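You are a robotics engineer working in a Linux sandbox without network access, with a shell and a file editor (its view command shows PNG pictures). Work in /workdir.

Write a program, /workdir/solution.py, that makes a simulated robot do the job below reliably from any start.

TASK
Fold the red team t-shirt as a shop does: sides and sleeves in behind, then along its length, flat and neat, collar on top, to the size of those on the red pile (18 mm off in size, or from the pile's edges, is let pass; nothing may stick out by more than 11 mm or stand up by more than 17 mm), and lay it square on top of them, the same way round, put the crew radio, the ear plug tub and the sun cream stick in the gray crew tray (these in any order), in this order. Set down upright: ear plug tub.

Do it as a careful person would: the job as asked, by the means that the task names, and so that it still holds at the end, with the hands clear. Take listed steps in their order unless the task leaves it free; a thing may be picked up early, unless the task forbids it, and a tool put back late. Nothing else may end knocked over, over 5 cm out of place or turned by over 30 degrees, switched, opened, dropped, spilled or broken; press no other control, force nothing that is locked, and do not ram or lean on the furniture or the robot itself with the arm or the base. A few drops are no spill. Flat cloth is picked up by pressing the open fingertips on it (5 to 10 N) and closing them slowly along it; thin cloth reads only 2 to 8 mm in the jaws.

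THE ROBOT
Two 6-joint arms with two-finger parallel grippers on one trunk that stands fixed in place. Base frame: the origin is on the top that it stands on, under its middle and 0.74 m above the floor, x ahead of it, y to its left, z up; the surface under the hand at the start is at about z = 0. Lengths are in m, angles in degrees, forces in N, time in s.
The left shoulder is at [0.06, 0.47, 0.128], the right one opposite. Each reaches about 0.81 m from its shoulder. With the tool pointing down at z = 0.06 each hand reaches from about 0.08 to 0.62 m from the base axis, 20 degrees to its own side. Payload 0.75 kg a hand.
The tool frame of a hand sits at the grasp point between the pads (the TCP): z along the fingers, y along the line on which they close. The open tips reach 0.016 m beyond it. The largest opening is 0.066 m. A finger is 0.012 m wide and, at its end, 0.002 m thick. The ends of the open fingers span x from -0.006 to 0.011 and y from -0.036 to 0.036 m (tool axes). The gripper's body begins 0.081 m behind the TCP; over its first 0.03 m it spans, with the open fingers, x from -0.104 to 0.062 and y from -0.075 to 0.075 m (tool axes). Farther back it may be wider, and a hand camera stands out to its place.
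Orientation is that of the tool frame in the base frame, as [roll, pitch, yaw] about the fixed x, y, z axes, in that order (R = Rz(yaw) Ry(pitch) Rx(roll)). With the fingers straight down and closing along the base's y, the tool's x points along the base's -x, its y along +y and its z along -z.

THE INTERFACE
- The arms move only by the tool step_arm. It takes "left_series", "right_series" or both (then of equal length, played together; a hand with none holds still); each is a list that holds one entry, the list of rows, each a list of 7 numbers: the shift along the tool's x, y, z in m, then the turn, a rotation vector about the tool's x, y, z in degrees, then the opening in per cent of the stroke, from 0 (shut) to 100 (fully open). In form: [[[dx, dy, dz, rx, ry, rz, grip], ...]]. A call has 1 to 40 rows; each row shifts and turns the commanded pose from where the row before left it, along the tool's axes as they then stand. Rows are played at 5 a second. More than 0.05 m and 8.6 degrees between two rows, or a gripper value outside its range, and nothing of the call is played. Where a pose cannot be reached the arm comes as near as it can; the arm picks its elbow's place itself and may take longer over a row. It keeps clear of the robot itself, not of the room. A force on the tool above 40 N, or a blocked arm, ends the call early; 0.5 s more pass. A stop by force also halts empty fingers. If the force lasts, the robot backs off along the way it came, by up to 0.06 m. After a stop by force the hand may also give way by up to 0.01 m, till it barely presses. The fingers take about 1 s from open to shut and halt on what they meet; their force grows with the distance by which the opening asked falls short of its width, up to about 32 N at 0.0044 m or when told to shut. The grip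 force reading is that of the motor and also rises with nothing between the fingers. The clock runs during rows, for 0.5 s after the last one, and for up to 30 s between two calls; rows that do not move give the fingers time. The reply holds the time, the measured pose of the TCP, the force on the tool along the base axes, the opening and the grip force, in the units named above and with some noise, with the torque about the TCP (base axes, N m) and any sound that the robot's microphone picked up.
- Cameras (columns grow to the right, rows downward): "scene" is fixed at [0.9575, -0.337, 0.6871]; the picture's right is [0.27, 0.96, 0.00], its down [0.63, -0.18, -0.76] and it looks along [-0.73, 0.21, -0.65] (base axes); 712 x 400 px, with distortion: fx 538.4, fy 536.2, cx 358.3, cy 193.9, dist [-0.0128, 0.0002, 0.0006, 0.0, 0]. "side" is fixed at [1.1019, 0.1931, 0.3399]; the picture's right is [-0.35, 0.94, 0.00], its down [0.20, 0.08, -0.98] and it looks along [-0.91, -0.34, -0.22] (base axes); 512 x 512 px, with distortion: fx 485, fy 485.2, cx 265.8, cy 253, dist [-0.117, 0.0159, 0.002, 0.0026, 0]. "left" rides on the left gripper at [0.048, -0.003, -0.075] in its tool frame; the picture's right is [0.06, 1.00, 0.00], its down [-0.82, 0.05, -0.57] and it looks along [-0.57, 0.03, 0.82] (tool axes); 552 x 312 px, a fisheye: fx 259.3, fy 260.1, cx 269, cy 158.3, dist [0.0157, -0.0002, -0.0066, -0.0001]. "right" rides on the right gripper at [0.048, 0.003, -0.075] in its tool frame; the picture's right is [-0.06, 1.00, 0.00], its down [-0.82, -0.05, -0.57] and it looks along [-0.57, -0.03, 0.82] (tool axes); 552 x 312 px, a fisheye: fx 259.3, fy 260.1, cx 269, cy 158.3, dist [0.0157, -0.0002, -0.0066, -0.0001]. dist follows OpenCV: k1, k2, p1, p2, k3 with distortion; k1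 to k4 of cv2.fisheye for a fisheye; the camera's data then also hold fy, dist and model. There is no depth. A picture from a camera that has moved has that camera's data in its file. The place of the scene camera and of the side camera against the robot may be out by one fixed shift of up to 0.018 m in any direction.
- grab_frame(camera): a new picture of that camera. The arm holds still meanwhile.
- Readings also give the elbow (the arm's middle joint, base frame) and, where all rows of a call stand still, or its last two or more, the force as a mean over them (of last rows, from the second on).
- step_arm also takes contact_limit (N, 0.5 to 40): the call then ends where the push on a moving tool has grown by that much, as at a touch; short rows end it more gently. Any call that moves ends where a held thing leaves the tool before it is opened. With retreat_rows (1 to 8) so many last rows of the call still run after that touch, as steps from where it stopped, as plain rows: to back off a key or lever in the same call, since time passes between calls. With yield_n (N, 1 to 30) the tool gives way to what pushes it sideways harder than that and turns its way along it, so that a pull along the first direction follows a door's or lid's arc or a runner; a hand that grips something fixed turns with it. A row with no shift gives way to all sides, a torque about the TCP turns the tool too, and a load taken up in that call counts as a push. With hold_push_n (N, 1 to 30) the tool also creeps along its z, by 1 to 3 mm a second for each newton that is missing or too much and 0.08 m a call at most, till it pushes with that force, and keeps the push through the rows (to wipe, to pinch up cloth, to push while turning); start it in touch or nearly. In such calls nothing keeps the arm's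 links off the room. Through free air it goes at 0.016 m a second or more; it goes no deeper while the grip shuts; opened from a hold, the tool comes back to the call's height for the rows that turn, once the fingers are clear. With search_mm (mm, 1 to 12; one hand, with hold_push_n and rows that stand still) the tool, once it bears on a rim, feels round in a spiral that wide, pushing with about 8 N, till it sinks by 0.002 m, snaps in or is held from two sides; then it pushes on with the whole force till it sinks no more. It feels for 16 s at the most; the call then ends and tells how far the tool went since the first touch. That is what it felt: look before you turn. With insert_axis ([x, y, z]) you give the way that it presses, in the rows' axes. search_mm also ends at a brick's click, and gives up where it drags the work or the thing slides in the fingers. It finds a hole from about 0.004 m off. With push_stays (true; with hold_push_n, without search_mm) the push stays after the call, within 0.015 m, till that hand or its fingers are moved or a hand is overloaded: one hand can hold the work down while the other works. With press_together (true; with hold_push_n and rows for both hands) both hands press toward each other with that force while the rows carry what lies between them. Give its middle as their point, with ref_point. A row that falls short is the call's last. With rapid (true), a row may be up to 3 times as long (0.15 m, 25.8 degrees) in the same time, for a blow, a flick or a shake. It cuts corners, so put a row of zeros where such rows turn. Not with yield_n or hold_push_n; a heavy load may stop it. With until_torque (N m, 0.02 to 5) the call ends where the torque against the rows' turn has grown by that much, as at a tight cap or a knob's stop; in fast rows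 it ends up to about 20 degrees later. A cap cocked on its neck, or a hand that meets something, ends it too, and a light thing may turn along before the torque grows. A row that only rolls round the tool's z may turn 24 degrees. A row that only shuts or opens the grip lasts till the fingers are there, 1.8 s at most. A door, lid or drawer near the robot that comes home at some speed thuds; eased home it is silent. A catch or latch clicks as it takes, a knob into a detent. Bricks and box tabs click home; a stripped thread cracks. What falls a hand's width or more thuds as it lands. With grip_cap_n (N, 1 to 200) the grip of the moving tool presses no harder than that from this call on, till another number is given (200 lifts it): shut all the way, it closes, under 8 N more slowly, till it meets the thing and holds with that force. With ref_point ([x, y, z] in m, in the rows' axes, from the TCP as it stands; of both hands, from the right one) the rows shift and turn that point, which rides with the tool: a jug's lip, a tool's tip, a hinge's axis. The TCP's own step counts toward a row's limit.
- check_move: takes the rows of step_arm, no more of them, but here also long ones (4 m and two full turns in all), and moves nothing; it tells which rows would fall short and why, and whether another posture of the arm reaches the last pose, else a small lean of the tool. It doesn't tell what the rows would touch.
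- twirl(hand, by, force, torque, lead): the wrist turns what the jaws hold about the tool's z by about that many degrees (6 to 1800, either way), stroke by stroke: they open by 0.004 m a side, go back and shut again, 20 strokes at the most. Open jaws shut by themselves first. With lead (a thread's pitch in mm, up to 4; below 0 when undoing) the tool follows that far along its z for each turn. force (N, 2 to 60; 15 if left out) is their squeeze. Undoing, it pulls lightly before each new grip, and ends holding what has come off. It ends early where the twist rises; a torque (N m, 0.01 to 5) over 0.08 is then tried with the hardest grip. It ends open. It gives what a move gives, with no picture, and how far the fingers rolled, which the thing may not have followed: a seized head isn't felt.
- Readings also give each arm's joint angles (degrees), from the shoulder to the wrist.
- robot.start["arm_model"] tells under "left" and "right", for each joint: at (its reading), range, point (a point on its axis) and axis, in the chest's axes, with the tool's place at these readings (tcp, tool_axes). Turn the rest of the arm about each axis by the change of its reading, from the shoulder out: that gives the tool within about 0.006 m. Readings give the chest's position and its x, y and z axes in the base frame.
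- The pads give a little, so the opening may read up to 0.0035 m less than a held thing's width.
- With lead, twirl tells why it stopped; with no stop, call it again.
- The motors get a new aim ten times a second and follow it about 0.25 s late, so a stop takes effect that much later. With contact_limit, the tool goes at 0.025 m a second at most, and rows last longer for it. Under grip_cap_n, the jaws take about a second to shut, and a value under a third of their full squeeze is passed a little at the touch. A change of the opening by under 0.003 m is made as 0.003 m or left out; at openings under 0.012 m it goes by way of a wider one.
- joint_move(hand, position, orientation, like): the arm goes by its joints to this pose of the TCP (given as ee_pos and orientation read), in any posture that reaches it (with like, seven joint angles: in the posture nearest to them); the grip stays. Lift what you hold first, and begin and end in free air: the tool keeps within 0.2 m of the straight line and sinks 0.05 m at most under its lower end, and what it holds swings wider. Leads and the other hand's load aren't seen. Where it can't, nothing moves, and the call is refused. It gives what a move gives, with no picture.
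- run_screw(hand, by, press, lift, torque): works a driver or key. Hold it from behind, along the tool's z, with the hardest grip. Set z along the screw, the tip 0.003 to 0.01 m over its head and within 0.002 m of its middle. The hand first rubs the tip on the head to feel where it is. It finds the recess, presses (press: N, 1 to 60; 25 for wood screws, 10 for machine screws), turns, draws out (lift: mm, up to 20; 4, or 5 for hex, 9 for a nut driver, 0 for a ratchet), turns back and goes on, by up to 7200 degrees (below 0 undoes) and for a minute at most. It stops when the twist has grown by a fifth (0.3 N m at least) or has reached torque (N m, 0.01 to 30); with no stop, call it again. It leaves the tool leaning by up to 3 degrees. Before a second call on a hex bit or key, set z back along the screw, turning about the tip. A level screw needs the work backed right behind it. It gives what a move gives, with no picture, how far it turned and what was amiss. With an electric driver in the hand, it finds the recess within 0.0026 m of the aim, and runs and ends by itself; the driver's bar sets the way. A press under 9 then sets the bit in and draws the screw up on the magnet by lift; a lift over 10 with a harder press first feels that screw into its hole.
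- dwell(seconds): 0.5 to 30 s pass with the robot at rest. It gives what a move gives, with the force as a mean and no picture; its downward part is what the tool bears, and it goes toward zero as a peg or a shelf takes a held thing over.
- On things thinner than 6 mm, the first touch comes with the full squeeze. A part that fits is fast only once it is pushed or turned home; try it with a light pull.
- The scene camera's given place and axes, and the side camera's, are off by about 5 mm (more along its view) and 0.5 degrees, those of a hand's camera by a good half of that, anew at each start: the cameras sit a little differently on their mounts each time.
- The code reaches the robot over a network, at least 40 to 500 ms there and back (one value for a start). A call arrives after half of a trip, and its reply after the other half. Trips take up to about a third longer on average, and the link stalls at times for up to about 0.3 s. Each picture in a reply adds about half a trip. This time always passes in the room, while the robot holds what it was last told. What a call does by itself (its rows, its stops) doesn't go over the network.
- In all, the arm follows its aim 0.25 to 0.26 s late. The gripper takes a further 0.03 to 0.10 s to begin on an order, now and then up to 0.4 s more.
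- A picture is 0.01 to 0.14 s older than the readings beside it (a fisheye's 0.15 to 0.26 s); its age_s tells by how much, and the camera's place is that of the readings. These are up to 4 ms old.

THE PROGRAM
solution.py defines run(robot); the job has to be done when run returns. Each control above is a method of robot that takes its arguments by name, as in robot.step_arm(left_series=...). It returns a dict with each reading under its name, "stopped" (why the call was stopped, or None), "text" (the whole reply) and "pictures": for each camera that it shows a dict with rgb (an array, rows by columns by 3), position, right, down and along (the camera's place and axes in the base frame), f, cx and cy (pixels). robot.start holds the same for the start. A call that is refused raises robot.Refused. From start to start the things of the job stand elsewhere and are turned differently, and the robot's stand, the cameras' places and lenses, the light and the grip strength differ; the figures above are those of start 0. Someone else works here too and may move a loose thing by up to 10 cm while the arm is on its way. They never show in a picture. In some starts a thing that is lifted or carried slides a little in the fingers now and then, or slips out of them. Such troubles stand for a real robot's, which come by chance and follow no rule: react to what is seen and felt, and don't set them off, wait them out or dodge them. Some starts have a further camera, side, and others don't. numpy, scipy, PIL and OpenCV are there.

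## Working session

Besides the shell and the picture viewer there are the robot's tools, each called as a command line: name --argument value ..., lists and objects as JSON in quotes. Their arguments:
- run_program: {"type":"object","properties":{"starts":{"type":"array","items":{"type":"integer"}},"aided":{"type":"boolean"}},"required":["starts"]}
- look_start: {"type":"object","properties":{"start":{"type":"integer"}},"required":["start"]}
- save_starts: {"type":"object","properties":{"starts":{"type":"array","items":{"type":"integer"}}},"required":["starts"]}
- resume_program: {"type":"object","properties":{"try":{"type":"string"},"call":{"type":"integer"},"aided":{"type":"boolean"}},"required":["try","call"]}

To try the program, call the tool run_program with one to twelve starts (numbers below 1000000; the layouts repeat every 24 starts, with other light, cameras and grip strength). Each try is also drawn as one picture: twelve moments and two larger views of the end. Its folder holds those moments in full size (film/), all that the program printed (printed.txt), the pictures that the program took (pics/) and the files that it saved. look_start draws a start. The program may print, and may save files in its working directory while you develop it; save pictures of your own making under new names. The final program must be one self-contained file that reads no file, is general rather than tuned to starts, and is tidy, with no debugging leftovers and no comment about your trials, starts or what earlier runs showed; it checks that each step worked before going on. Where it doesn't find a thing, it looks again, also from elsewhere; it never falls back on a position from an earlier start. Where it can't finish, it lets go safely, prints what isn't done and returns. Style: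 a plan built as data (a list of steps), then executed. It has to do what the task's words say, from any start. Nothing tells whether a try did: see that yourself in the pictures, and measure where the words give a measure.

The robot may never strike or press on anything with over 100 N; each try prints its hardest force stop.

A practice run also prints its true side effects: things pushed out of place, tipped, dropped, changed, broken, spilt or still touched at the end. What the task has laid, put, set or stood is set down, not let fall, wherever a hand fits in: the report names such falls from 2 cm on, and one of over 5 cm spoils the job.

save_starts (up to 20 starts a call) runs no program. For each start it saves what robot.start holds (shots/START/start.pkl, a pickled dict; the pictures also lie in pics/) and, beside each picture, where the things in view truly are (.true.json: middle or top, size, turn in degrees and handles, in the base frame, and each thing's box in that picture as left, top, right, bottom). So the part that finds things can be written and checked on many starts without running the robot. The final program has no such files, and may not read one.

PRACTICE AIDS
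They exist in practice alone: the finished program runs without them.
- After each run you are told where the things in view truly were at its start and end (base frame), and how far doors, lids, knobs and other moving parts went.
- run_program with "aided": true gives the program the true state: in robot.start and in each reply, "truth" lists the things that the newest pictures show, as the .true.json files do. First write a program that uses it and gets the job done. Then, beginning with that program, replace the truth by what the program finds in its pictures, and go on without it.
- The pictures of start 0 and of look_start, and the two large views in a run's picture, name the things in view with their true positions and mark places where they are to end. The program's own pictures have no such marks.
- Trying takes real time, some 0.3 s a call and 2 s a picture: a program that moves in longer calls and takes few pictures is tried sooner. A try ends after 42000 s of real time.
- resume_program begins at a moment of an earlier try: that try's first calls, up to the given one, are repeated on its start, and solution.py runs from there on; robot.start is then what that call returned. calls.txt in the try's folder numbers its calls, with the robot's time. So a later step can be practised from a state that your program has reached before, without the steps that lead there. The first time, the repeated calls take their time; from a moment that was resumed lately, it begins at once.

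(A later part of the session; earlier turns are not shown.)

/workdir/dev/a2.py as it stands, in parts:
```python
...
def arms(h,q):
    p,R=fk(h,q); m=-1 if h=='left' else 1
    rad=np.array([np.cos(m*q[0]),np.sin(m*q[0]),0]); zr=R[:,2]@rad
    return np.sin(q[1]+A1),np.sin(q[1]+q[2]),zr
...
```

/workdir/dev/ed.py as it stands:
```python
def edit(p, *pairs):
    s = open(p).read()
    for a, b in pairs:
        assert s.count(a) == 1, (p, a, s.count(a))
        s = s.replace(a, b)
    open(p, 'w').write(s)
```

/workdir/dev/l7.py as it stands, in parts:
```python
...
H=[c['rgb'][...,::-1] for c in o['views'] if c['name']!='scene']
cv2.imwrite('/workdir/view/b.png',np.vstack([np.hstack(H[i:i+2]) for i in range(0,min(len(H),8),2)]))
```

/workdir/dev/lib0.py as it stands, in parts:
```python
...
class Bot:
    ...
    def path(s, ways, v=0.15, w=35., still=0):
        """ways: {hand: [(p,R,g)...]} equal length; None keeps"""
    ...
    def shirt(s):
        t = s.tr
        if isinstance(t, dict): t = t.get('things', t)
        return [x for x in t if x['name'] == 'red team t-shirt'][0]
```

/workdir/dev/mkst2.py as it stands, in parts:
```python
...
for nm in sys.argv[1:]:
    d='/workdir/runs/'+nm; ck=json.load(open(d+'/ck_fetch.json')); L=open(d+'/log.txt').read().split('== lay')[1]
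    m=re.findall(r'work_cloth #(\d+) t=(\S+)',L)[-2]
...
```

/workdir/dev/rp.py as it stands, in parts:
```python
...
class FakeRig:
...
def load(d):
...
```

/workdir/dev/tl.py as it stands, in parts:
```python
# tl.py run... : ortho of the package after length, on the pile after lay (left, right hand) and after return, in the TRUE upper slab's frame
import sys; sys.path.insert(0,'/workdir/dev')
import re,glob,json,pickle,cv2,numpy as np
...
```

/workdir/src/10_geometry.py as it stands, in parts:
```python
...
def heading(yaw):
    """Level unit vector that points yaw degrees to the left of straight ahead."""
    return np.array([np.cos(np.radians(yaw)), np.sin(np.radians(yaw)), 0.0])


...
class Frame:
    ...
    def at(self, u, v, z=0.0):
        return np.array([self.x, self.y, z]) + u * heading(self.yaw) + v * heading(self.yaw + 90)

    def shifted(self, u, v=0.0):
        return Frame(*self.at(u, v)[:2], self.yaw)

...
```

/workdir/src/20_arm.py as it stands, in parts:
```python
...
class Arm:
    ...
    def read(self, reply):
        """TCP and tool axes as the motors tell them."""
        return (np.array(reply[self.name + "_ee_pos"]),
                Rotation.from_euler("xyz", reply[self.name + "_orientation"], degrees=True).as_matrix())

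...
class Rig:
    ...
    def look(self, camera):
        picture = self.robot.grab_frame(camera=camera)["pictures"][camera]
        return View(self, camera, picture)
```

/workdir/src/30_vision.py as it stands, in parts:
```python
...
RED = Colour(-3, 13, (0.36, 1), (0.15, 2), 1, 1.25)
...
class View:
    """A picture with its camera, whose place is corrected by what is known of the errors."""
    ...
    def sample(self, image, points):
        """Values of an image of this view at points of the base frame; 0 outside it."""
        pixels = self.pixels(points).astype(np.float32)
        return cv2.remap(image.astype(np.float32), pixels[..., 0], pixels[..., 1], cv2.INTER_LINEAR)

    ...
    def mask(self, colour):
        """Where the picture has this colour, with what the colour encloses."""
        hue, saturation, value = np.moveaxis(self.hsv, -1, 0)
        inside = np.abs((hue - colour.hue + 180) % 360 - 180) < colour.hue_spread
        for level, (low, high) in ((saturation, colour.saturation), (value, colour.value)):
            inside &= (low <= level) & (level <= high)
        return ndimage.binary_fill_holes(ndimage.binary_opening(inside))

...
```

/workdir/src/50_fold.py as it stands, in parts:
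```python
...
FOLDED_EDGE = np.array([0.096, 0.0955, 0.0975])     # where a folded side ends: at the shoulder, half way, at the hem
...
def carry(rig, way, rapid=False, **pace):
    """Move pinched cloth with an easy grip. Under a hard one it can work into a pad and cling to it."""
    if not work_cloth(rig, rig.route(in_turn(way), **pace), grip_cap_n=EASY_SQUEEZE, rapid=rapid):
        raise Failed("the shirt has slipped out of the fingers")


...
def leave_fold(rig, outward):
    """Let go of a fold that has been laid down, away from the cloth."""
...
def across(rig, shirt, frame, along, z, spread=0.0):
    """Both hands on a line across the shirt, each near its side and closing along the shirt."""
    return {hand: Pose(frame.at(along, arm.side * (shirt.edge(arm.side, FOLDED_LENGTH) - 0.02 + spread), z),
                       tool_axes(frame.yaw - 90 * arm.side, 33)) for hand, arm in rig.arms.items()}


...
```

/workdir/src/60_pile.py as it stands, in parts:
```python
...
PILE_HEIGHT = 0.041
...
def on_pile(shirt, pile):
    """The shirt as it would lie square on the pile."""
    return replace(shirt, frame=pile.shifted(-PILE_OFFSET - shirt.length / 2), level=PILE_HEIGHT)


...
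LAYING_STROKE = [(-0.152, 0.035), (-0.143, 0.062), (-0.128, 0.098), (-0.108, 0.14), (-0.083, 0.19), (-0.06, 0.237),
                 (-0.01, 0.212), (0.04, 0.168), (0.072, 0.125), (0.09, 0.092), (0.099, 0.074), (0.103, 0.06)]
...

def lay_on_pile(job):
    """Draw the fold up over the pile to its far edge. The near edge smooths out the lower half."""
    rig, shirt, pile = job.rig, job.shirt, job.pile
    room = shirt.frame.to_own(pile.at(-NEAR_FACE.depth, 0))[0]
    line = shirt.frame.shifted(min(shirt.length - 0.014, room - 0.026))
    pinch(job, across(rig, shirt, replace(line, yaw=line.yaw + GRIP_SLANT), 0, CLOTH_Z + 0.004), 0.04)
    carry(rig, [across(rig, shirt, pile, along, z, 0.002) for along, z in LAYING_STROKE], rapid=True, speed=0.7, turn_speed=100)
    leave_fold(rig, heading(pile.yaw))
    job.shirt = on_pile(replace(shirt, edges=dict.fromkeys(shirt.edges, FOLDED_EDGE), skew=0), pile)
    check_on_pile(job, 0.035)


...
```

run_program --starts '[528,529,536,524,171,133,156,223,542,538,540,160]' --aided true

```text
start 528: the program ran to its end; ended at 279 s after 153 calls; force stops 1, the hardest at 40 N; side effects: te pile was pushed out of place; picture: runs/136_start528/film.png
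truly, at the start (base frame, m): red team t-shirt middle [0.321, 0.1, 0.002], its own corners (two of the hem, then the upper outer ends) [[0.581, -0.082, 0.002], [0.581, 0.282, 0.003], [0.194, 0.374, 0.003], [0.194, -0.174, 0.003]], the middle of its top edge [0.097, 0.1, 0.002], 100% lying open; crew radio middle [0.506, -0.208, 0.015], turned 96.0 degrees; gray crew tray top [0.335, -0.3, 0.004], turned 90.0 degrees; ear plug tub middle [0.49, -0.286, 0.023], turned 103.0 degrees; sun cream stick middle [0.475, -0.392, 0.035], turned 111.0 degrees; folded team t-shirt middle [0.342, 0.545, 0.031], turned 118.0 degrees; folded team t-shirt middle [0.346, 0.542, 0.01], turned 116.0 degrees; gray crew tray middle [0.335, -0.3, 0.015], turned 90.0 degrees
truly, at the end (base frame, m): red team t-shirt middle [0.497, 0.036, 0.052], its own corners (two of the hem, then the upper outer ends) [[0.379, 0.007, 0.051], [0.373, 0.075, 0.05], [0.464, -0.027, 0.059], [0.459, 0.103, 0.051]], the middle of its top edge [0.375, 0.042, 0.05], 26% lying open; crew radio middle [0.506, -0.208, 0.015], turned 96.0 degrees; gray crew tray top [0.335, -0.3, 0.004], turned 90.0 degrees; ear plug tub middle [0.49, -0.286, 0.023], turned 103.0 degrees; sun cream stick middle [0.475, -0.392, 0.035], turned 111.0 degrees; gray crew tray middle [0.335, -0.3, 0.015], turned 90.0 degrees

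start 529: the program ran to its end; ended at 244 s after 148 calls; force stops 0; side effects: te pile was pushed out of place; picture: runs/136_start529/film.png
truly, at the start (base frame, m): red team t-shirt middle [0.321, 0.05, 0.002], its own corners (two of the hem, then the upper outer ends) [[0.581, -0.132, 0.002], [0.581, 0.232, 0.003], [0.194, 0.324, 0.003], [0.194, -0.224, 0.003]], the middle of its top edge [0.097, 0.05, 0.002], 100% lying open; crew radio middle [0.417, -0.208, 0.015], turned 77.0 degrees; gray crew tray top [0.335, -0.35, 0.004], turned 90.0 degrees; ear plug tub middle [0.501, -0.335, 0.023], turned 73.0 degrees; sun cream stick middle [0.539, -0.415, 0.035], turned 76.0 degrees; folded team t-shirt middle [0.359, 0.49, 0.031], turned 91.0 degrees; folded team t-shirt middle [0.362, 0.486, 0.01], turned 89.0 degrees; gray crew tray middle [0.335, -0.35, 0.015], turned 90.0 degrees
truly, at the end (base frame, m): red team t-shirt middle [0.503, 0.033, 0.053], its own corners (two of the hem, then the upper outer ends) [[0.378, 0.009, 0.052], [0.376, 0.079, 0.047], [0.46, -0.038, 0.064], [0.468, 0.099, 0.051]], the middle of its top edge [0.391, 0.049, 0.048], 26% lying open; crew radio middle [0.417, -0.208, 0.015], turned 77.0 degrees; gray crew tray top [0.335, -0.35, 0.004], turned 90.0 degrees; ear plug tub middle [0.501, -0.335, 0.023], turned 73.0 degrees; sun cream stick middle [0.539, -0.415, 0.035], turned 76.0 degrees; gray crew tray middle [0.335, -0.35, 0.015], turned 90.0 degrees

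start 536: the program ran to its end; ended at 302 s after 150 calls; force stops 0; side effects: te pile was pushed out of place; picture: runs/136_start536/film.png
truly, at the start (base frame, m): red team t-shirt middle [0.321, 0.05, 0.002], its own corners (two of the hem, then the upper outer ends) [[0.581, -0.132, 0.002], [0.581, 0.232, 0.003], [0.194, 0.324, 0.003], [0.194, -0.224, 0.003]], the middle of its top edge [0.097, 0.05, 0.002], 100% lying open; crew radio middle [0.502, -0.259, 0.015], turned 82.0 degrees; gray crew tray top [0.335, -0.35, 0.004], turned 90.0 degrees; ear plug tub middle [0.541, -0.353, 0.023], turned 69.0 degrees; sun cream stick middle [0.482, -0.428, 0.035], turned 88.0 degrees; gray crew tray middle [0.335, -0.35, 0.015], turned 90.0 degrees
truly, at the end (base frame, m): red team t-shirt middle [0.525, 0.034, 0.052], its own corners (two of the hem, then the upper outer ends) [[0.414, -0.003, 0.051], [0.413, 0.074, 0.051], [0.473, -0.011, 0.067], [0.477, 0.088, 0.051]], the middle of its top edge [0.405, 0.044, 0.047], 27% lying open; crew radio middle [0.502, -0.259, 0.015], turned 82.0 degrees; gray crew tray top [0.335, -0.35, 0.004], turned 90.0 degrees; ear plug tub middle [0.541, -0.353, 0.023], turned 69.0 degrees; sun cream stick middle [0.482, -0.428, 0.035], turned 88.0 degrees; gray crew tray middle [0.335, -0.35, 0.015], turned 90.0 degrees

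start 524: the program ran to its end; ended at 284 s after 149 calls; force stops 0; side effects: te pile was pushed out of place; picture: runs/136_start524/film.png
truly, at the start (base frame, m): red team t-shirt middle [0.321, 0.1, 0.002], its own corners (two of the hem, then the upper outer ends) [[0.581, -0.082, 0.002], [0.581, 0.282, 0.003], [0.194, 0.374, 0.003], [0.194, -0.174, 0.003]], the middle of its top edge [0.097, 0.1, 0.002], 100% lying open; crew radio middle [0.508, -0.21, 0.015], turned 91.0 degrees; gray crew tray top [0.335, -0.3, 0.004], turned 90.0 degrees; ear plug tub middle [0.491, -0.293, 0.023], turned 87.0 degrees; sun cream stick middle [0.391, -0.425, 0.035], turned 86.0 degrees; folded team t-shirt middle [0.329, 0.533, 0.031], turned 114.0 degrees; folded team t-shirt middle [0.332, 0.529, 0.01], turned 111.0 degrees; gray crew tray middle [0.335, -0.3, 0.015], turned 90.0 degrees
truly, at the end (base frame, m): red team t-shirt middle [0.493, 0.049, 0.052], its own corners (two of the hem, then the upper outer ends) [[0.362, 0.017, 0.05], [0.371, 0.091, 0.052], [0.454, -0.017, 0.055], [0.464, 0.116, 0.051]], the middle of its top edge [0.377, 0.06, 0.049], 26% lying open; crew radio middle [0.508, -0.21, 0.015], turned 91.0 degrees; gray crew tray top [0.335, -0.3, 0.004], turned 90.0 degrees; ear plug tub middle [0.491, -0.293, 0.023], turned 87.0 degrees; sun cream stick middle [0.391, -0.425, 0.035], turned 86.0 degrees; gray crew tray middle [0.335, -0.3, 0.015], turned 90.0 degrees

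start 171: the program ran to its end; ended at 255 s after 141 calls; force stops 0; side effects: te pile was pushed out of place; picture: runs/136_start171/film.png
truly, at the start (base frame, m): red team t-shirt middle [0.321, 0.1, 0.002], its own corners (two of the hem, then the upper outer ends) [[0.581, -0.082, 0.002], [0.581, 0.282, 0.003], [0.194, 0.374, 0.003], [0.194, -0.174, 0.003]], the middle of its top edge [0.097, 0.1, 0.002], 100% lying open; crew radio middle [0.499, -0.222, 0.015], turned 85.0 degrees; gray crew tray top [0.335, -0.3, 0.004], turned 90.0 degrees; ear plug tub middle [0.527, -0.3, 0.023], turned 117.0 degrees; sun cream stick middle [0.49, -0.369, 0.035], turned 118.0 degrees; gray crew tray middle [0.335, -0.3, 0.015], turned 90.0 degrees
truly, at the end (base frame, m): red team t-shirt middle [0.501, 0.035, 0.052], its own corners (two of the hem, then the upper outer ends) [[0.392, -0.026, 0.056], [0.374, 0.07, 0.051], [0.454, -0.027, 0.055], [0.462, 0.074, 0.05]], the middle of its top edge [0.382, 0.037, 0.05], 28% lying open; crew radio middle [0.499, -0.222, 0.015], turned 85.0 degrees; gray crew tray top [0.335, -0.3, 0.004], turned 90.0 degrees; ear plug tub middle [0.527, -0.3, 0.023], turned 117.0 degrees; sun cream stick middle [0.49, -0.369, 0.035], turned 118.0 degrees; gray crew tray middle [0.335, -0.3, 0.015], turned 90.0 degrees

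start 133: the program ran to its end; ended at 251 s after 140 calls; force stops 0; side effects: te pile was pushed out of place; picture: runs/136_start133/film.png
truly, at the start (base frame, m): red team t-shirt middle [0.371, 0.05, 0.002], its own corners (two of the hem, then the upper outer ends) [[0.631, -0.132, 0.002], [0.631, 0.232, 0.003], [0.244, 0.324, 0.003], [0.244, -0.224, 0.003]], the middle of its top edge [0.147, 0.05, 0.002], 100% lying open; crew radio middle [0.547, -0.202, 0.015], turned 97.0 degrees; gray crew tray top [0.385, -0.35, 0.004], turned 90.0 degrees; ear plug tub middle [0.565, -0.281, 0.023], turned 67.0 degrees; sun cream stick middle [0.557, -0.417, 0.035], turned 105.0 degrees; gray crew tray middle [0.385, -0.35, 0.015], turned 90.0 degrees
truly, at the end (base frame, m): red team t-shirt middle [0.5, 0.046, 0.053], its own corners (two of the hem, then the upper outer ends) [[0.374, -0.01, 0.052], [0.379, 0.074, 0.052], [0.469, -0.023, 0.055], [0.454, 0.093, 0.051]], the middle of its top edge [0.387, 0.052, 0.05], 27% lying open; crew radio middle [0.547, -0.202, 0.015], turned 97.0 degrees; gray crew tray top [0.385, -0.35, 0.004], turned 90.0 degrees; ear plug tub middle [0.565, -0.281, 0.023], turned 67.0 degrees; sun cream stick middle [0.557, -0.417, 0.035], turned 105.0 degrees; gray crew tray middle [0.385, -0.35, 0.015], turned 90.0 degrees

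start 156: the program ran to its end; ended at 248 s after 141 calls; force stops 0; side effects: te pile was pushed out of place; picture: runs/136_start156/film.png
truly, at the start (base frame, m): red team t-shirt middle [0.321, 0.05, 0.002], its own corners (two of the hem, then the upper outer ends) [[0.581, -0.132, 0.002], [0.581, 0.232, 0.003], [0.194, 0.324, 0.003], [0.194, -0.224, 0.003]], the middle of its top edge [0.097, 0.05, 0.002], 100% lying open; crew radio middle [0.506, -0.24, 0.015], turned 97.0 degrees; gray crew tray top [0.335, -0.35, 0.004], turned 90.0 degrees; ear plug tub middle [0.471, -0.339, 0.023], turned 81.0 degrees; sun cream stick middle [0.522, -0.433, 0.035], turned 108.0 degrees; folded team t-shirt middle [0.402, 0.454, 0.031], turned 88.0 degrees; folded team t-shirt middle [0.404, 0.453, 0.01], turned 85.0 degrees; gray crew tray middle [0.335, -0.35, 0.015], turned 90.0 degrees
truly, at the end (base frame, m): red team t-shirt middle [0.488, 0.036, 0.052], its own corners (two of the hem, then the upper outer ends) [[0.36, -0.017, 0.051], [0.369, 0.083, 0.052], [0.448, -0.031, 0.055], [0.459, 0.087, 0.051]], the middle of its top edge [0.37, 0.05, 0.05], 28% lying open; crew radio middle [0.506, -0.24, 0.015], turned 97.0 degrees; gray crew tray top [0.335, -0.35, 0.004], turned 90.0 degrees; ear plug tub middle [0.471, -0.339, 0.023], turned 81.0 degrees; sun cream stick middle [0.522, -0.433, 0.035], turned 108.0 degrees; gray crew tray middle [0.335, -0.35, 0.015], turned 90.0 degrees

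start 223: the program ran to its end; ended at 255 s after 152 calls; force stops 0; side effects: te pile was pushed out of place; picture: runs/136_start223/film.png
truly, at the start (base frame, m): red team t-shirt middle [0.371, 0.05, 0.002], its own corners (two of the hem, then the upper outer ends) [[0.631, -0.132, 0.002], [0.631, 0.232, 0.003], [0.244, 0.324, 0.003], [0.244, -0.224, 0.003]], the middle of its top edge [0.147, 0.05, 0.002], 100% lying open; crew radio middle [0.572, -0.248, 0.015], turned 88.0 degrees; gray crew tray top [0.385, -0.35, 0.004], turned 90.0 degrees; ear plug tub middle [0.521, -0.332, 0.023], turned 91.0 degrees; sun cream stick middle [0.578, -0.406, 0.035], turned 102.0 degrees; folded team t-shirt middle [0.373, 0.471, 0.031], turned 110.0 degrees; folded team t-shirt middle [0.375, 0.464, 0.01], turned 108.0 degrees; gray crew tray middle [0.385, -0.35, 0.015], turned 90.0 degrees
truly, at the end (base frame, m): red team t-shirt middle [0.517, 0.044, 0.052], its own corners (two of the hem, then the upper outer ends) [[0.391, -0.012, 0.051], [0.391, 0.074, 0.053], [0.488, -0.023, 0.057], [0.484, 0.103, 0.051]], the middle of its top edge [0.401, 0.044, 0.05], 27% lying open; crew radio middle [0.572, -0.248, 0.015], turned 88.0 degrees; gray crew tray top [0.385, -0.35, 0.004], turned 90.0 degrees; ear plug tub middle [0.521, -0.332, 0.023], turned 91.0 degrees; sun cream stick middle [0.578, -0.406, 0.035], turned 102.0 degrees; gray crew tray middle [0.385, -0.35, 0.015], turned 90.0 degrees

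start 542: the program ran to its end; ended at 256 s after 144 calls; force stops 0; side effects: te pile was pushed out of place; picture: runs/136_start542/film.png
truly, at the start (base frame, m): red team t-shirt middle [0.321, 0.0, 0.002], its own corners (two of the hem, then the upper outer ends) [[0.581, -0.182, 0.002], [0.581, 0.182, 0.003], [0.194, 0.274, 0.003], [0.194, -0.274, 0.003]], the middle of its top edge [0.097, 0.0, 0.002], 100% lying open; crew radio middle [0.389, -0.239, 0.015], turned 91.0 degrees; gray crew tray top [0.335, -0.4, 0.004], turned 90.0 degrees; ear plug tub middle [0.55, -0.398, 0.023], turned 118.0 degrees; sun cream stick middle [0.525, -0.329, 0.035], turned 122.0 degrees; folded team t-shirt middle [0.361, 0.419, 0.031], turned 107.0 degrees; folded team t-shirt middle [0.363, 0.41, 0.01], turned 105.0 degrees; gray crew tray middle [0.335, -0.4, 0.015], turned 90.0 degrees
truly, at the end (base frame, m): red team t-shirt middle [0.494, -0.012, 0.052], its own corners (two of the hem, then the upper outer ends) [[0.366, -0.058, 0.05], [0.365, 0.04, 0.05], [0.45, -0.07, 0.057], [0.45, 0.04, 0.051]], the middle of its top edge [0.384, -0.003, 0.048], 28% lying open; crew radio middle [0.389, -0.239, 0.015], turned 91.0 degrees; gray crew tray top [0.335, -0.4, 0.004], turned 90.0 degrees; ear plug tub middle [0.55, -0.398, 0.023], turned 118.0 degrees; sun cream stick middle [0.525, -0.329, 0.035], turned 122.0 degrees; gray crew tray middle [0.335, -0.4, 0.015], turned 90.0 degrees

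start 538: the program ran to its end; ended at 231 s after 141 calls; force stops 0; side effects: te pile was pushed out of place; picture: runs/136_start538/film.png
truly, at the start (base frame, m): red team t-shirt middle [0.321, 0.05, 0.002], its own corners (two of the hem, then the upper outer ends) [[0.581, -0.132, 0.002], [0.581, 0.232, 0.003], [0.194, 0.324, 0.003], [0.194, -0.224, 0.003]], the middle of its top edge [0.097, 0.05, 0.002], 100% lying open; crew radio middle [0.517, -0.218, 0.015], turned 97.0 degrees; gray crew tray top [0.335, -0.35, 0.004], turned 90.0 degrees; ear plug tub middle [0.475, -0.324, 0.023], turned 108.0 degrees; sun cream stick middle [0.548, -0.419, 0.035], turned 105.0 degrees; folded team t-shirt middle [0.397, 0.475, 0.031], turned 108.0 degrees; folded team t-shirt middle [0.399, 0.465, 0.01], turned 105.0 degrees; gray crew tray middle [0.335, -0.35, 0.015], turned 90.0 degrees
truly, at the end (base frame, m): red team t-shirt middle [0.49, 0.043, 0.052], its own corners (two of the hem, then the upper outer ends) [[0.365, -0.015, 0.052], [0.362, 0.08, 0.056], [0.442, -0.008, 0.055], [0.458, 0.091, 0.051]], the middle of its top edge [0.375, 0.058, 0.054], 28% lying open; crew radio middle [0.517, -0.218, 0.015], turned 97.0 degrees; gray crew tray top [0.335, -0.35, 0.004], turned 90.0 degrees; ear plug tub middle [0.475, -0.324, 0.023], turned 108.0 degrees; sun cream stick middle [0.548, -0.419, 0.035], turned 105.0 degrees; gray crew tray middle [0.335, -0.35, 0.015], turned 90.0 degrees

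start 540: the program ran to its end; ended at 246 s after 141 calls; force stops 0; side effects: te pile was pushed out of place; picture: runs/136_start540/film.png
truly, at the start (base frame, m): red team t-shirt middle [0.321, 0.05, 0.002], its own corners (two of the hem, then the upper outer ends) [[0.581, -0.132, 0.002], [0.581, 0.232, 0.003], [0.194, 0.324, 0.003], [0.194, -0.224, 0.003]], the middle of its top edge [0.097, 0.05, 0.002], 100% lying open; crew radio middle [0.506, -0.24, 0.015], turned 97.0 degrees; gray crew tray top [0.335, -0.35, 0.004], turned 90.0 degrees; ear plug tub middle [0.471, -0.339, 0.023], turned 81.0 degrees; sun cream stick middle [0.522, -0.433, 0.035], turned 108.0 degrees; gray crew tray middle [0.335, -0.35, 0.015], turned 90.0 degrees
truly, at the end (base frame, m): red team t-shirt middle [0.483, 0.029, 0.053], its own corners (two of the hem, then the upper outer ends) [[0.36, 0.001, 0.051], [0.358, 0.069, 0.05], [0.449, -0.043, 0.056], [0.444, 0.09, 0.051]], the middle of its top edge [0.365, 0.03, 0.05], 26% lying open; crew radio middle [0.506, -0.24, 0.015], turned 97.0 degrees; gray crew tray top [0.335, -0.35, 0.004], turned 90.0 degrees; ear plug tub middle [0.471, -0.339, 0.023], turned 81.0 degrees; sun cream stick middle [0.522, -0.433, 0.035], turned 108.0 degrees; gray crew tray middle [0.335, -0.35, 0.015], turned 90.0 degrees

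start 160: the program ran to its end; ended at 248 s after 149 calls; force stops 0; side effects: te pile was pushed out of place; picture: runs/136_start160/film.png
truly, at the start (base frame, m): red team t-shirt middle [0.321, 0.05, 0.002], its own corners (two of the hem, then the upper outer ends) [[0.581, -0.132, 0.002], [0.581, 0.232, 0.003], [0.194, 0.324, 0.003], [0.194, -0.224, 0.003]], the middle of its top edge [0.097, 0.05, 0.002], 100% lying open; crew radio middle [0.372, -0.196, 0.015], turned 69.0 degrees; gray crew tray top [0.335, -0.35, 0.004], turned 90.0 degrees; ear plug tub middle [0.492, -0.316, 0.023], turned 80.0 degrees; sun cream stick middle [0.476, -0.453, 0.035], turned 111.0 degrees; gray crew tray middle [0.335, -0.35, 0.015], turned 90.0 degrees
truly, at the end (base frame, m): red team t-shirt middle [0.498, 0.04, 0.052], its own corners (two of the hem, then the upper outer ends) [[0.373, 0.019, 0.051], [0.377, 0.076, 0.052], [0.451, -0.017, 0.055], [0.468, 0.096, 0.05]], the middle of its top edge [0.384, 0.056, 0.051], 27% lying open; crew radio middle [0.372, -0.196, 0.015], turned 69.0 degrees; gray crew tray top [0.335, -0.35, 0.004], turned 90.0 degrees; ear plug tub middle [0.492, -0.316, 0.023], turned 80.0 degrees; sun cream stick middle [0.476, -0.453, 0.035], turned 111.0 degrees; gray crew tray middle [0.335, -0.35, 0.015], turned 90.0 degrees
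```

```bash
cd /workdir; for d in runs/136_*; do echo ${d: -3} $(grep -h "HELD\|FAR v" $d/log.txt); grep -h "SLABS\|STOP" $d/log.txt | grep -v "left the tool" | cut -c1-190; done
```

```text
133 HELD views 4 FAR views 10
   SLABS before hem [-212, -210] hemz [1, 1] low [-3, 0] mid [-257, 4] neck [-388, 11] top 44 up [-4, 2]
   SLABS held hem [-118, -109] hemz [52, 52] low [-3, 0] mid [9, 3] neck [-104, 15] top 79 up [-4, 2]
   SLABS left hem [-118, -109] hemz [52, 52] low [-3, 0] mid [10, 4] neck [-102, 15] top 73 up [-4, 2]
156 HELD views 4 FAR views 10
   SLABS before hem [-175, -189] hemz [1, 1] low [6, 2] mid [-233, -5] neck [-365, -2] top 40 up [7, 1]
   SLABS held hem [-111, -104] hemz [51, 52] low [6, 2] mid [16, 4] neck [-102, 15] top 76 up [7, 1]
   SLABS left hem [-111, -104] hemz [51, 52] low [6, 2] mid [16, 4] neck [-102, 15] top 74 up [7, 1]
160 HELD views 4 FAR views 10
   SLABS before hem [-196, -204] hemz [1, 1] low [2, 6] mid [-240, 3] neck [-373, 5] top 39 up [2, 4]
   SLABS held hem [-107, -105] hemz [52, 52] low [2, 6] mid [14, 8] neck [-100, 17] top 78 up [3, 4]
   SLABS left hem [-107, -105] hemz [51, 52] low [2, 6] mid [17, 9] neck [-97, 21] top 69 up [3, 4]
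171 HELD views 4 FAR views 10
   SLABS before hem [-201, -197] hemz [1, 1] low [-2, 0] mid [-243, -1] neck [-377, 8] top 43 up [-1, 0]
   SLABS held hem [-94, -113] hemz [56, 52] low [-2, 0] mid [13, -3] neck [-104, 0] top 82 up [-1, 0]
   SLABS left hem [-95, -113] hemz [56, 51] low [-2, 0] mid [14, -3] neck [-105, -1] top 72 up [-1, 0]
223 HELD views 4 FAR views 10
   SLABS before hem [-215, -226] hemz [1, 1] low [4, 0] mid [-259, -7] neck [-386, -3] top 49 up [1, -4]
   SLABS held hem [-107, -106] hemz [51, 54] low [4, 0] mid [18, -4] neck [-96, -3] top 84 up [1, -4]
   SLABS left hem [-107, -107] hemz [51, 53] low [4, 0] mid [19, -4] neck [-97, -3] top 74 up [1, -4]
524 HELD views 4 FAR views 10
   SLABS before hem [-187, -192] hemz [1, 1] low [3, 1] mid [-233, -15] neck [-362, -20] top 42 up [2, -1]
   SLABS held hem [-114, -107] hemz [50, 52] low [3, 1] mid [14, 2] neck [-100, 8] top 81 up [2, -1]
   SLABS left hem [-114, -107] hemz [50, 52] low [3, 1] mid [16, 2] neck [-100, 9] top 76 up [2, -1]
528 HELD views 4 FAR views 10
   STOP 105 step_arm stopped in row 6 (left hand): the force on the tool passed its limit at 40 N (the readings are from after the stop); the commanded pose is now the measured one | time_s:
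   SLABS before hem [-201, -208] hemz [1, 1] low [3, 0] mid [-248, 1] neck [-381, 9] top 45 up [3, -1]
   SLABS held hem [-106, -112] hemz [51, 50] low [3, 0] mid [10, 1] neck [-111, 8] top 77 up [3, -1]
   SLABS left hem [-106, -112] hemz [51, 50] low [3, 0] mid [12, 1] neck [-110, 8] top 77 up [3, -1]
529 HELD views 4 FAR views 13
   SLABS before hem [-185, -189] hemz [1, 1] low [3, 4] mid [-237, -3] neck [-368, -4] top 44 up [3, 1]
   SLABS held hem [-111, -117] hemz [44, 44] low [3, 4] mid [13, 3] neck [-101, 12] top 82 up [17, -1]
   SLABS followed hem [-96, -103] hemz [52, 47] low [3, 4] mid [26, 4] neck [-86, 13] top 83 up [17, -1]
   SLABS left hem [-96, -103] hemz [52, 47] low [3, 4] mid [27, 4] neck [-86, 13] top 76 up [17, -1]
536 HELD views 4 FAR views 13
   SLABS before hem [-197, -204] hemz [1, 1] low [12, 5] mid [-239, 3] neck [-373, 10] top 41 up [13, 4]
   SLABS held hem [-86, -88] hemz [52, 51] low [12, 5] mid [23, 4] neck [-97, 12] top 81 up [21, 3]
   SLABS followed hem [-72, -73] hemz [52, 51] low [12, 5] mid [38, 6] neck [-83, 17] top 81 up [21, 3]
   SLABS left hem [-68, -71] hemz [51, 51] low [12, 5] mid [42, 5] neck [-78, 13] top 72 up [21, 3]
538 HELD views 4 FAR views 10
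   SLABS before hem [-196, -203] hemz [1, 1] low [-2, 3] mid [-240, -5] neck [-369, 0] top 48 up [-2, 2]
   SLABS held hem [-117, -120] hemz [52, 57] low [-2, 3] mid [7, 2] neck [-107, 17] top 80 up [-2, 2]
   SLABS left hem [-117, -120] hemz [52, 56] low [-2, 3] mid [8, 2] neck [-107, 17] top 76 up [-2, 2]
540 HELD views 4 FAR views 10
   SLABS before hem [-183, -186] hemz [1, 1] low [6, -1] mid [-233, -6] neck [-366, -6] top 44 up [7, -2]
   SLABS held hem [-111, -114] hemz [51, 50] low [6, -1] mid [11, -5] neck [-107, -7] top 82 up [7, -2]
   SLABS left hem [-111, -114] hemz [51, 50] low [6, -1] mid [11, -5] neck [-107, -7] top 76 up [7, -2]
542 HELD views 4 FAR views 10
   SLABS before hem [-185, -192] hemz [1, 1] low [0, 0] mid [-237, -3] neck [-366, -1] top 42 up [1, -3]
   SLABS held hem [-115, -117] hemz [50, 50] low [0, 0] mid [11, -1] neck [-99, 6] top 82 up [8, -5]
   SLABS left hem [-114, -118] hemz [50, 50] low [0, 0] mid [13, -1] neck [-97, 4] top 72 up [8, -5]
```

```bash
cd /workdir; export OMP_NUM_THREADS=1; sed -n 1,25p dev/tl.py; cat > dev/e51.py <<'E'
import sys; sys.path.insert(0,'/workdir/dev')
from rp import *
ims=[]
for s in (133,542,529):
    V=pickle.load(open(f'/workdir/runs/136_start{s}/lay.pkl','rb'))
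    row=np.hstack([V[i]['rgb'][:,:,::-1] for i in (4,5)]).copy(); cv2.putText(row,str(s),(4,20),0,.7,(255,0,0),2); ims.append(row)
cv2.imwrite('/workdir/view/b.png',np.vstack(ims))
E
python3 dev/e51.py
```

```text
# tl.py run... : ortho of the package after length, on the pile after lay (left, right hand) and after return, in the TRUE upper slab's frame
import sys; sys.path.insert(0,'/workdir/dev')
import re,glob,json,pickle,cv2,numpy as np
from cam import project
def top(c,x,y,yaw,z,S=0.16,n=320,box=True,txt=''):
    u=np.linspace(S,-S,n); U,V=np.meshgrid(u,u,indexing='ij'); a=np.radians(yaw)
    P=np.dstack([x+U*np.cos(a)-V*np.sin(a),y+U*np.sin(a)+V*np.cos(a),np.full((n,n),z)])
    px=project(c,P).astype(np.float32); im=cv2.remap(c['rgb'],px[...,0],px[...,1],cv2.INTER_CUBIC)[:,:,::-1].copy()
    im=np.clip(255*(im/255.)**0.75,0,255).astype(np.uint8); k=n/(2*S)
    if box: cv2.polylines(im,[np.round(np.array([(-.1075,-.122),(.1075,-.122),(.1075,.122),(-.1075,.122)])*k+n/2).astype(np.int32)],True,(0,255,255),1)
    cv2.putText(im,txt,(2,12),0,0.45,(255,0,0),1); return im
def info(d):
    step=None; o={}
    for l in open(d+'/log.txt'):
        if l.startswith('== '): step=l.split()[1]
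        m=re.match(r'   TRUE folded.*(\[.*\]) (\S+)',l)
        if m and json.loads(m[1])[2]>20: o[step]=(*(np.array(json.loads(m[1])[:2])/1e3),float(m[2])-90)
        m=re.match(r'   shirt fit   \((.*?)\)',l)
        if m: o['fit'+step]=[float(x) for x in m[1].split(',')]
    return o
if __name__=='__main__':
  cols=[]
  for a in sys.argv[1:]:
    for d in sorted(glob.glob(f'/workdir/runs/{a}*')):
        o=info(d); col=[]; nm=d.split('/')[-1].replace('_start','/'); Z=np.zeros((320,320,3),np.uint8)
```

View /workdir/view/b.png

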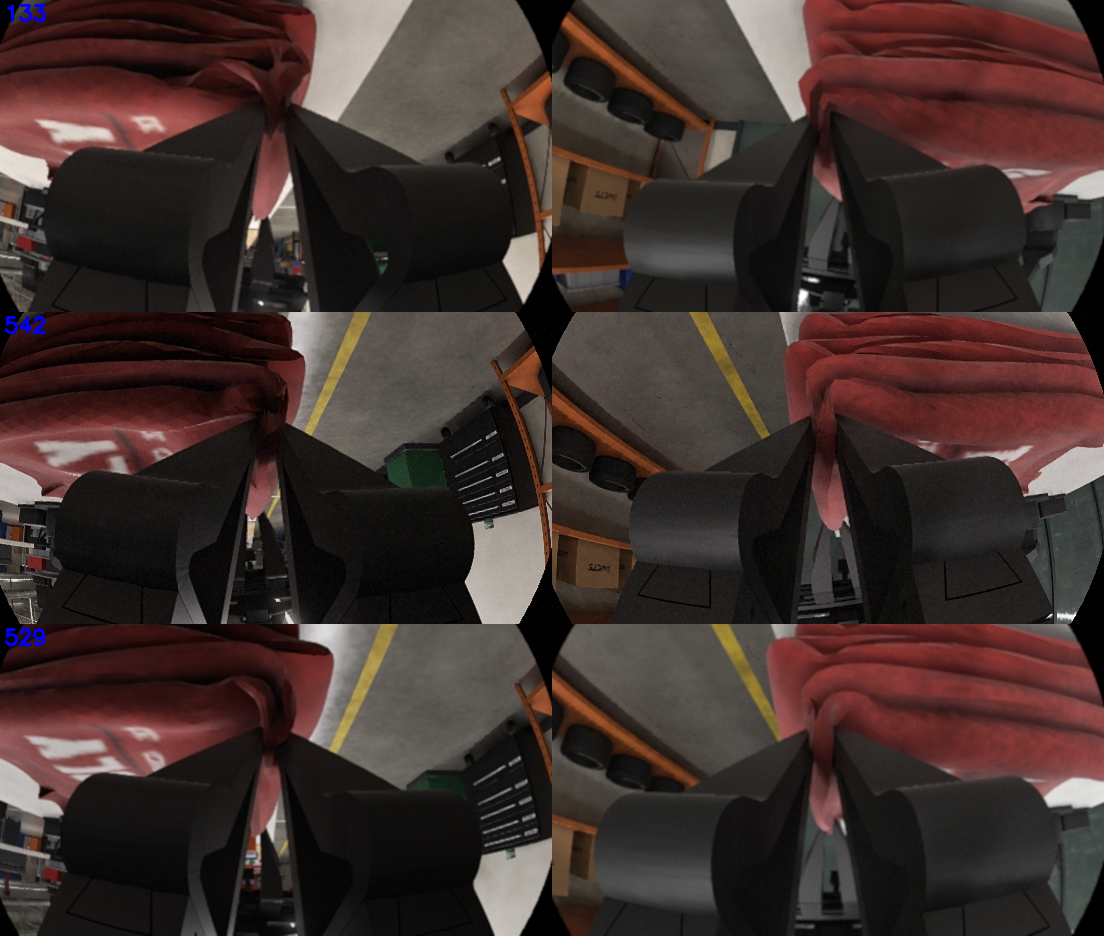

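```bash
cd /workdir; export OMP_NUM_THREADS=1; cat > dev/e52.py <<'E'
import sys; sys.path.insert(0,'/workdir/dev')
from rp import *
from numpy import array
ims=[]
for d in sorted(glob.glob('/workdir/runs/136_*')):
    V=pickle.load(open(d+'/lay.pkl','rb')); pile=eval(json.load(open(d+'/ck_fetch.json'))['job']['pile']); rig=FakeRig(); L=open(d+'/log.txt').read()
    h=re.search(r'SLABS held.*low \[(\S+),.*mid \[(\S+),.*neck \[(\S+),.*up \[(\S+),',L); low,mid,neck,up=map(int,h.groups()); out=[]; row=[]
    for i,side in ((4,1),(5,-1)):
        v=View(rig,'scene',V[i]); u=np.arange(.09,.2,.001)
        grid=np.array([[pile.at(a,side*b,.033) for a in u] for b in np.arange(0.0,0.111,0.001)])
        m=v.sample(v.mask(RED),grid)>0.5; e=90+np.cumprod(m,1).sum(1); out.append(e[[20,40,60,80]].tolist())
        im=np.clip(255*(v.sample(v.picture['rgb'],grid)/255)**.7,0,255).astype(np.uint8)[:,:,::-1].copy(); im[np.arange(len(e)),np.clip(e-90,0,len(u)-1)]=(0,255,255); row.append(im[::-side])
    im=np.vstack(row); cv2.putText(im,d[-3:],(60,115),0,.4,(255,0,0),1); ims.append(im)
    print(d[-3:],'up',up,'up-low',up-low,'up-mid',up-mid,'up-neck',up-neck,out,'mean',np.mean([o[1:3] for o in out]))
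cv2.imwrite('/workdir/view/b.png',np.hstack(ims))
E
python3 dev/e52.py
```

```text
133 up -4 up-low -1 up-mid -13 up-neck 100 [[90, 93, 114, 116], [103, 122, 117, 108]] mean 111.5
156 up 7 up-low 1 up-mid -9 up-neck 109 [[90, 90, 113, 112], [90, 90, 111, 110]] mean 101.0
160 up 3 up-low 1 up-mid -11 up-neck 103 [[90, 97, 118, 109], [90, 91, 109, 107]] mean 103.75
171 up -1 up-low 1 up-mid -14 up-neck 103 [[90, 90, 111, 114], [90, 115, 112, 108]] mean 107.0
223 up 1 up-low -3 up-mid -17 up-neck 97 [[90, 90, 93, 111], [103, 121, 119, 107]] mean 105.75
524 up 2 up-low -1 up-mid -12 up-neck 102 [[90, 112, 113, 112], [90, 113, 109, 107]] mean 111.75
528 up 3 up-low 0 up-mid -7 up-neck 114 [[90, 110, 110, 112], [90, 96, 110, 108]] mean 106.5
529 up 17 up-low 14 up-mid 4 up-neck 118 [[98, 130, 129, 103], [90, 109, 122, 120]] mean 122.5
536 up 21 up-low 9 up-mid -2 up-neck 118 [[90, 118, 121, 119], [90, 121, 118, 117]] mean 119.5
538 up -2 up-low 0 up-mid -9 up-neck 105 [[90, 90, 103, 113], [90, 100, 112, 106]] mean 101.25
540 up 7 up-low 1 up-mid -4 up-neck 114 [[90, 90, 106, 113], [90, 111, 111, 109]] mean 104.5
542 up 8 up-low 8 up-mid -3 up-neck 107 [[90, 100, 98, 90], [90, 120, 118, 117]] mean 109.0
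```

View /workdir/view/b.png

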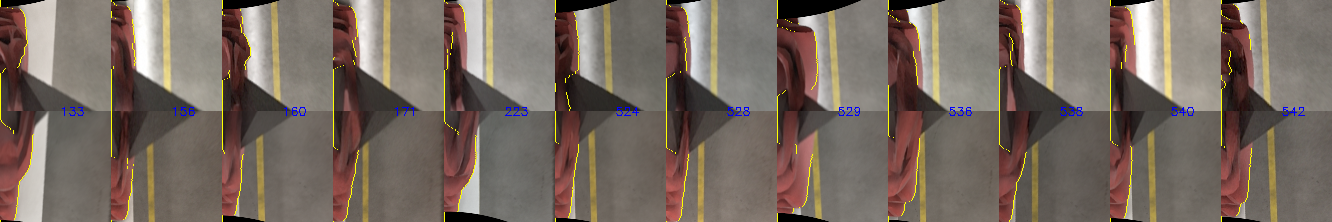

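```bash
cd /workdir; export OMP_NUM_THREADS=1; sed -i 's/e=90+np.cumprod(m,1).sum(1); out.append(e\[\[20,40,60,80\]\].tolist())/e=90+(m*np.arange(len(u))).max(1); out.append(e[[60,70,75,80,85,90]].tolist())/; s/np.mean(\[o\[1:3\] for o in out\])/np.mean([np.median(o[2:5]) for o in out])/' dev/e52.py; python3 dev/e52.py
```

```text
133 up -4 up-low -1 up-mid -13 up-neck 100 [[113, 116, 115, 115, 114, 114], [116, 108, 107, 107, 107, 106]] mean 111.0
156 up 7 up-low 1 up-mid -9 up-neck 109 [[112, 112, 112, 111, 111, 110], [110, 109, 109, 109, 107, 106]] mean 110.0
160 up 3 up-low 1 up-mid -11 up-neck 103 [[117, 114, 111, 108, 109, 109], [108, 108, 107, 106, 105, 104]] mean 107.5
171 up -1 up-low 1 up-mid -14 up-neck 103 [[110, 111, 113, 113, 112, 112], [111, 108, 107, 107, 106, 104]] mean 110.0
223 up 1 up-low -3 up-mid -17 up-neck 97 [[108, 108, 111, 110, 110, 109], [118, 114, 110, 106, 105, 104]] mean 108.0
524 up 2 up-low -1 up-mid -12 up-neck 102 [[112, 112, 111, 111, 110, 109], [108, 107, 107, 106, 106, 105]] mean 108.5
528 up 3 up-low 0 up-mid -7 up-neck 114 [[109, 112, 112, 111, 111, 110], [109, 107, 107, 107, 106, 105]] mean 109.0
529 up 17 up-low 14 up-mid 4 up-neck 118 [[128, 127, 126, 124, 110, 110], [121, 120, 119, 119, 119, 117]] mean 121.5
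536 up 21 up-low 9 up-mid -2 up-neck 118 [[120, 120, 119, 118, 115, 110], [117, 117, 116, 116, 114, 110]] mean 117.0
538 up -2 up-low 0 up-mid -9 up-neck 105 [[113, 113, 113, 112, 112, 111], [111, 107, 106, 105, 104, 103]] mean 108.5
540 up 7 up-low 1 up-mid -4 up-neck 114 [[113, 113, 113, 112, 111, 111], [110, 109, 108, 108, 107, 106]] mean 110.0
542 up 8 up-low 8 up-mid -3 up-neck 107 [[118, 118, 117, 116, 113, 108], [117, 116, 116, 116, 115, 113]] mean 116.0
```

```bash
cd /workdir; export OMP_NUM_THREADS=1; sed -n '/== fetch/,/== lay/p' runs/136_start528/log.txt | cut -c1-170 | grep -v "pile guess" | head -24; python3 - <<'E'
import sys; sys.path.insert(0,'dev')
from ed import edit
edit('src/60_pile.py',
('''def lay_on_pile(job):
''','''def top_shirt_shift(job):
    """How far the pile's top shirt has been shoved along, by its far corners as the hands above them see them."""
    shifts, seen = np.arange(0, 0.04, 0.001), []
    for hand, arm in job.rig.arms.items():
        view = job.rig.look(hand)
        line = [[job.pile.at(0.109 + shift, 0.078 * arm.side, PILE_HEIGHT - 0.008) for shift in shifts]]
        seen.append(np.max(shifts * (view.sample(view.mask(RED), line) > 0.5)))
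    return np.mean(seen)


def lay_on_pile(job):
'''),
('''    leave_fold(rig, heading(pile.yaw))
    job.shirt = on_pile(replace(shirt, edges=dict.fromkeys(shirt.edges, FOLDED_EDGE), skew=0), pile)
''','''    shift = top_shirt_shift(job)
    if shift > 0.005:
        job.pile, (along, z) = pile.shifted(shift), LAYING_STROKE[-1]
        carry(rig, [across(rig, shirt, pile, along + share * shift, z + rise, 0.002) for share, rise in ((0.5, 0.006), (1, 0))],
              speed=0.08)
    leave_fold(rig, heading(pile.yaw))
    job.shirt = on_pile(replace(shirt, edges=dict.fromkeys(shirt.edges, FOLDED_EDGE), skew=0), job.pile)
'''))
E
```

```text
== fetch t=145 real=651 call=86
   PUSH way -93 len 120/279 bend 0.3 -3.2 slant 7.0 from (340,548,28.0)
   push_pile #89 t=154.2 l [280, 658, 34] e[-1, 0, -1] F[0, 1, 3] w66.0
   push_pile #90 t=157.7 l [353, 541, 4] e[-4, 2, -1] F[-6, -2, 1] w66.0
      -> pile (395,447,24.0)
   PUSH way -93 len 120/161 bend -0.9 -3.3 slant 7.0 from (395,447,24.0)
   push_pile #94 t=166.4 l [356, 565, 34] e[-2, 0, -1] F[0, 1, 3] w66.0
   push_pile #95 t=169.8 l [431, 442, 4] e[-3, 2, -1] F[-6, -1, 0] w66.0
      -> pile (435,337,13.1)
   PUSH way -93 len 43/43 bend -3.3 -4.0 slant 7.0 from (435,337,13.1)
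   push_pile #99 t=178.1 l [439, 464, 35] e[-1, 0, 1] F[0, -1, 2] w66.0
   push_pile #100 t=181.6 l [467, 409, 4] e[-2, 8, -1] F[-9, 4, 4] w66.0
      -> pile (445,301,8.0)
   PUSH way 0 len 40/40 bend -2.0 -1.8 slant -2.5 from (445,301,8.0)
   push_pile #104 t=189.6 l [299, 307, 36] e[-1, 0, 0] F[1, -1, 3] w66.0
   STOP 105 step_arm stopped in row 6 (left hand): the force on the tool passed its limit at 40 N (the readings are from after the stop); the commanded pose is now the me
   push_pile #105 t=191.4 l [312, 303, 5] e[0, 0, 0] F[0, 2, 0] w66.0
      -> pile (444,301,7.9)
   PUSH way 0 len 40/40 bend -1.9 -1.8 slant -2.5 from (444,301,7.9)
   push_pile #111 t=200.7 l [300, 308, 38] e[-1, 1, 0] F[-1, 0, 2] w66.0
   push_pile #112 t=204.2 l [359, 321, 8] e[-2, 0, 0] F[-5, 3, 1] w66.0
      -> pile (481,306,7.1)
   PUSH way -93 len 120/273 bend -0.6 -0.4 slant -0.5 from (481,306,7.1)
   push_pile #116 t=211.9 l [479, 430, 37] e[0, -1, 2] F[2, 0, 3] w66.0
```

```bash
cd /workdir; python3 - <<'E'
import glob,re,collections
n=collections.Counter(); Z=collections.defaultdict(list)
for f in sorted(glob.glob('runs/*/log.txt')):
    if int(f[5:8])<68: continue
    step=way=None; L=open(f).read().split('\n')
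    for i,l in enumerate(L):
        if l.startswith('== '): step=l.split()[1]; way=None
        m=re.match(r'   PUSH way (\S+)',l)
        if m: way=m[1]; n[step,way]+=1
        if 'STOP' in l and 'force on the tool' in l and way: print(f[5:17],step,way,re.search(r'row \d+',l)[0],re.search(r'at \d+ N',l)[0],L[i+1].strip()[:70])
print(n)
E
```

```text
071_start176 fetch 0 row 8 at 40 N push_pile #109 t=209.4 l [228, 286, 5] e[0, 0, 0] F[4, -4, -1] w65.6
106_start190 fetch 0 row 5 at 59 N push_pile #116 t=186.4 l [287, 299, 4] e[0, 0, 0] F[-1, 1, 1] w65.7
136_start528 fetch 0 row 6 at 40 N push_pile #105 t=191.4 l [312, 303, 5] e[0, 0, 0] F[0, 2, 0] w66.0
Counter({('fetch', '-93'): 778, ('return', '95'): 173, ('fetch', '0'): 161, ('fetch', '-92'): 38, ('return', '178'): 26, ('return', '-93'): 19, ('fetch', '95'): 4, ('return', '-92'): 3})
```

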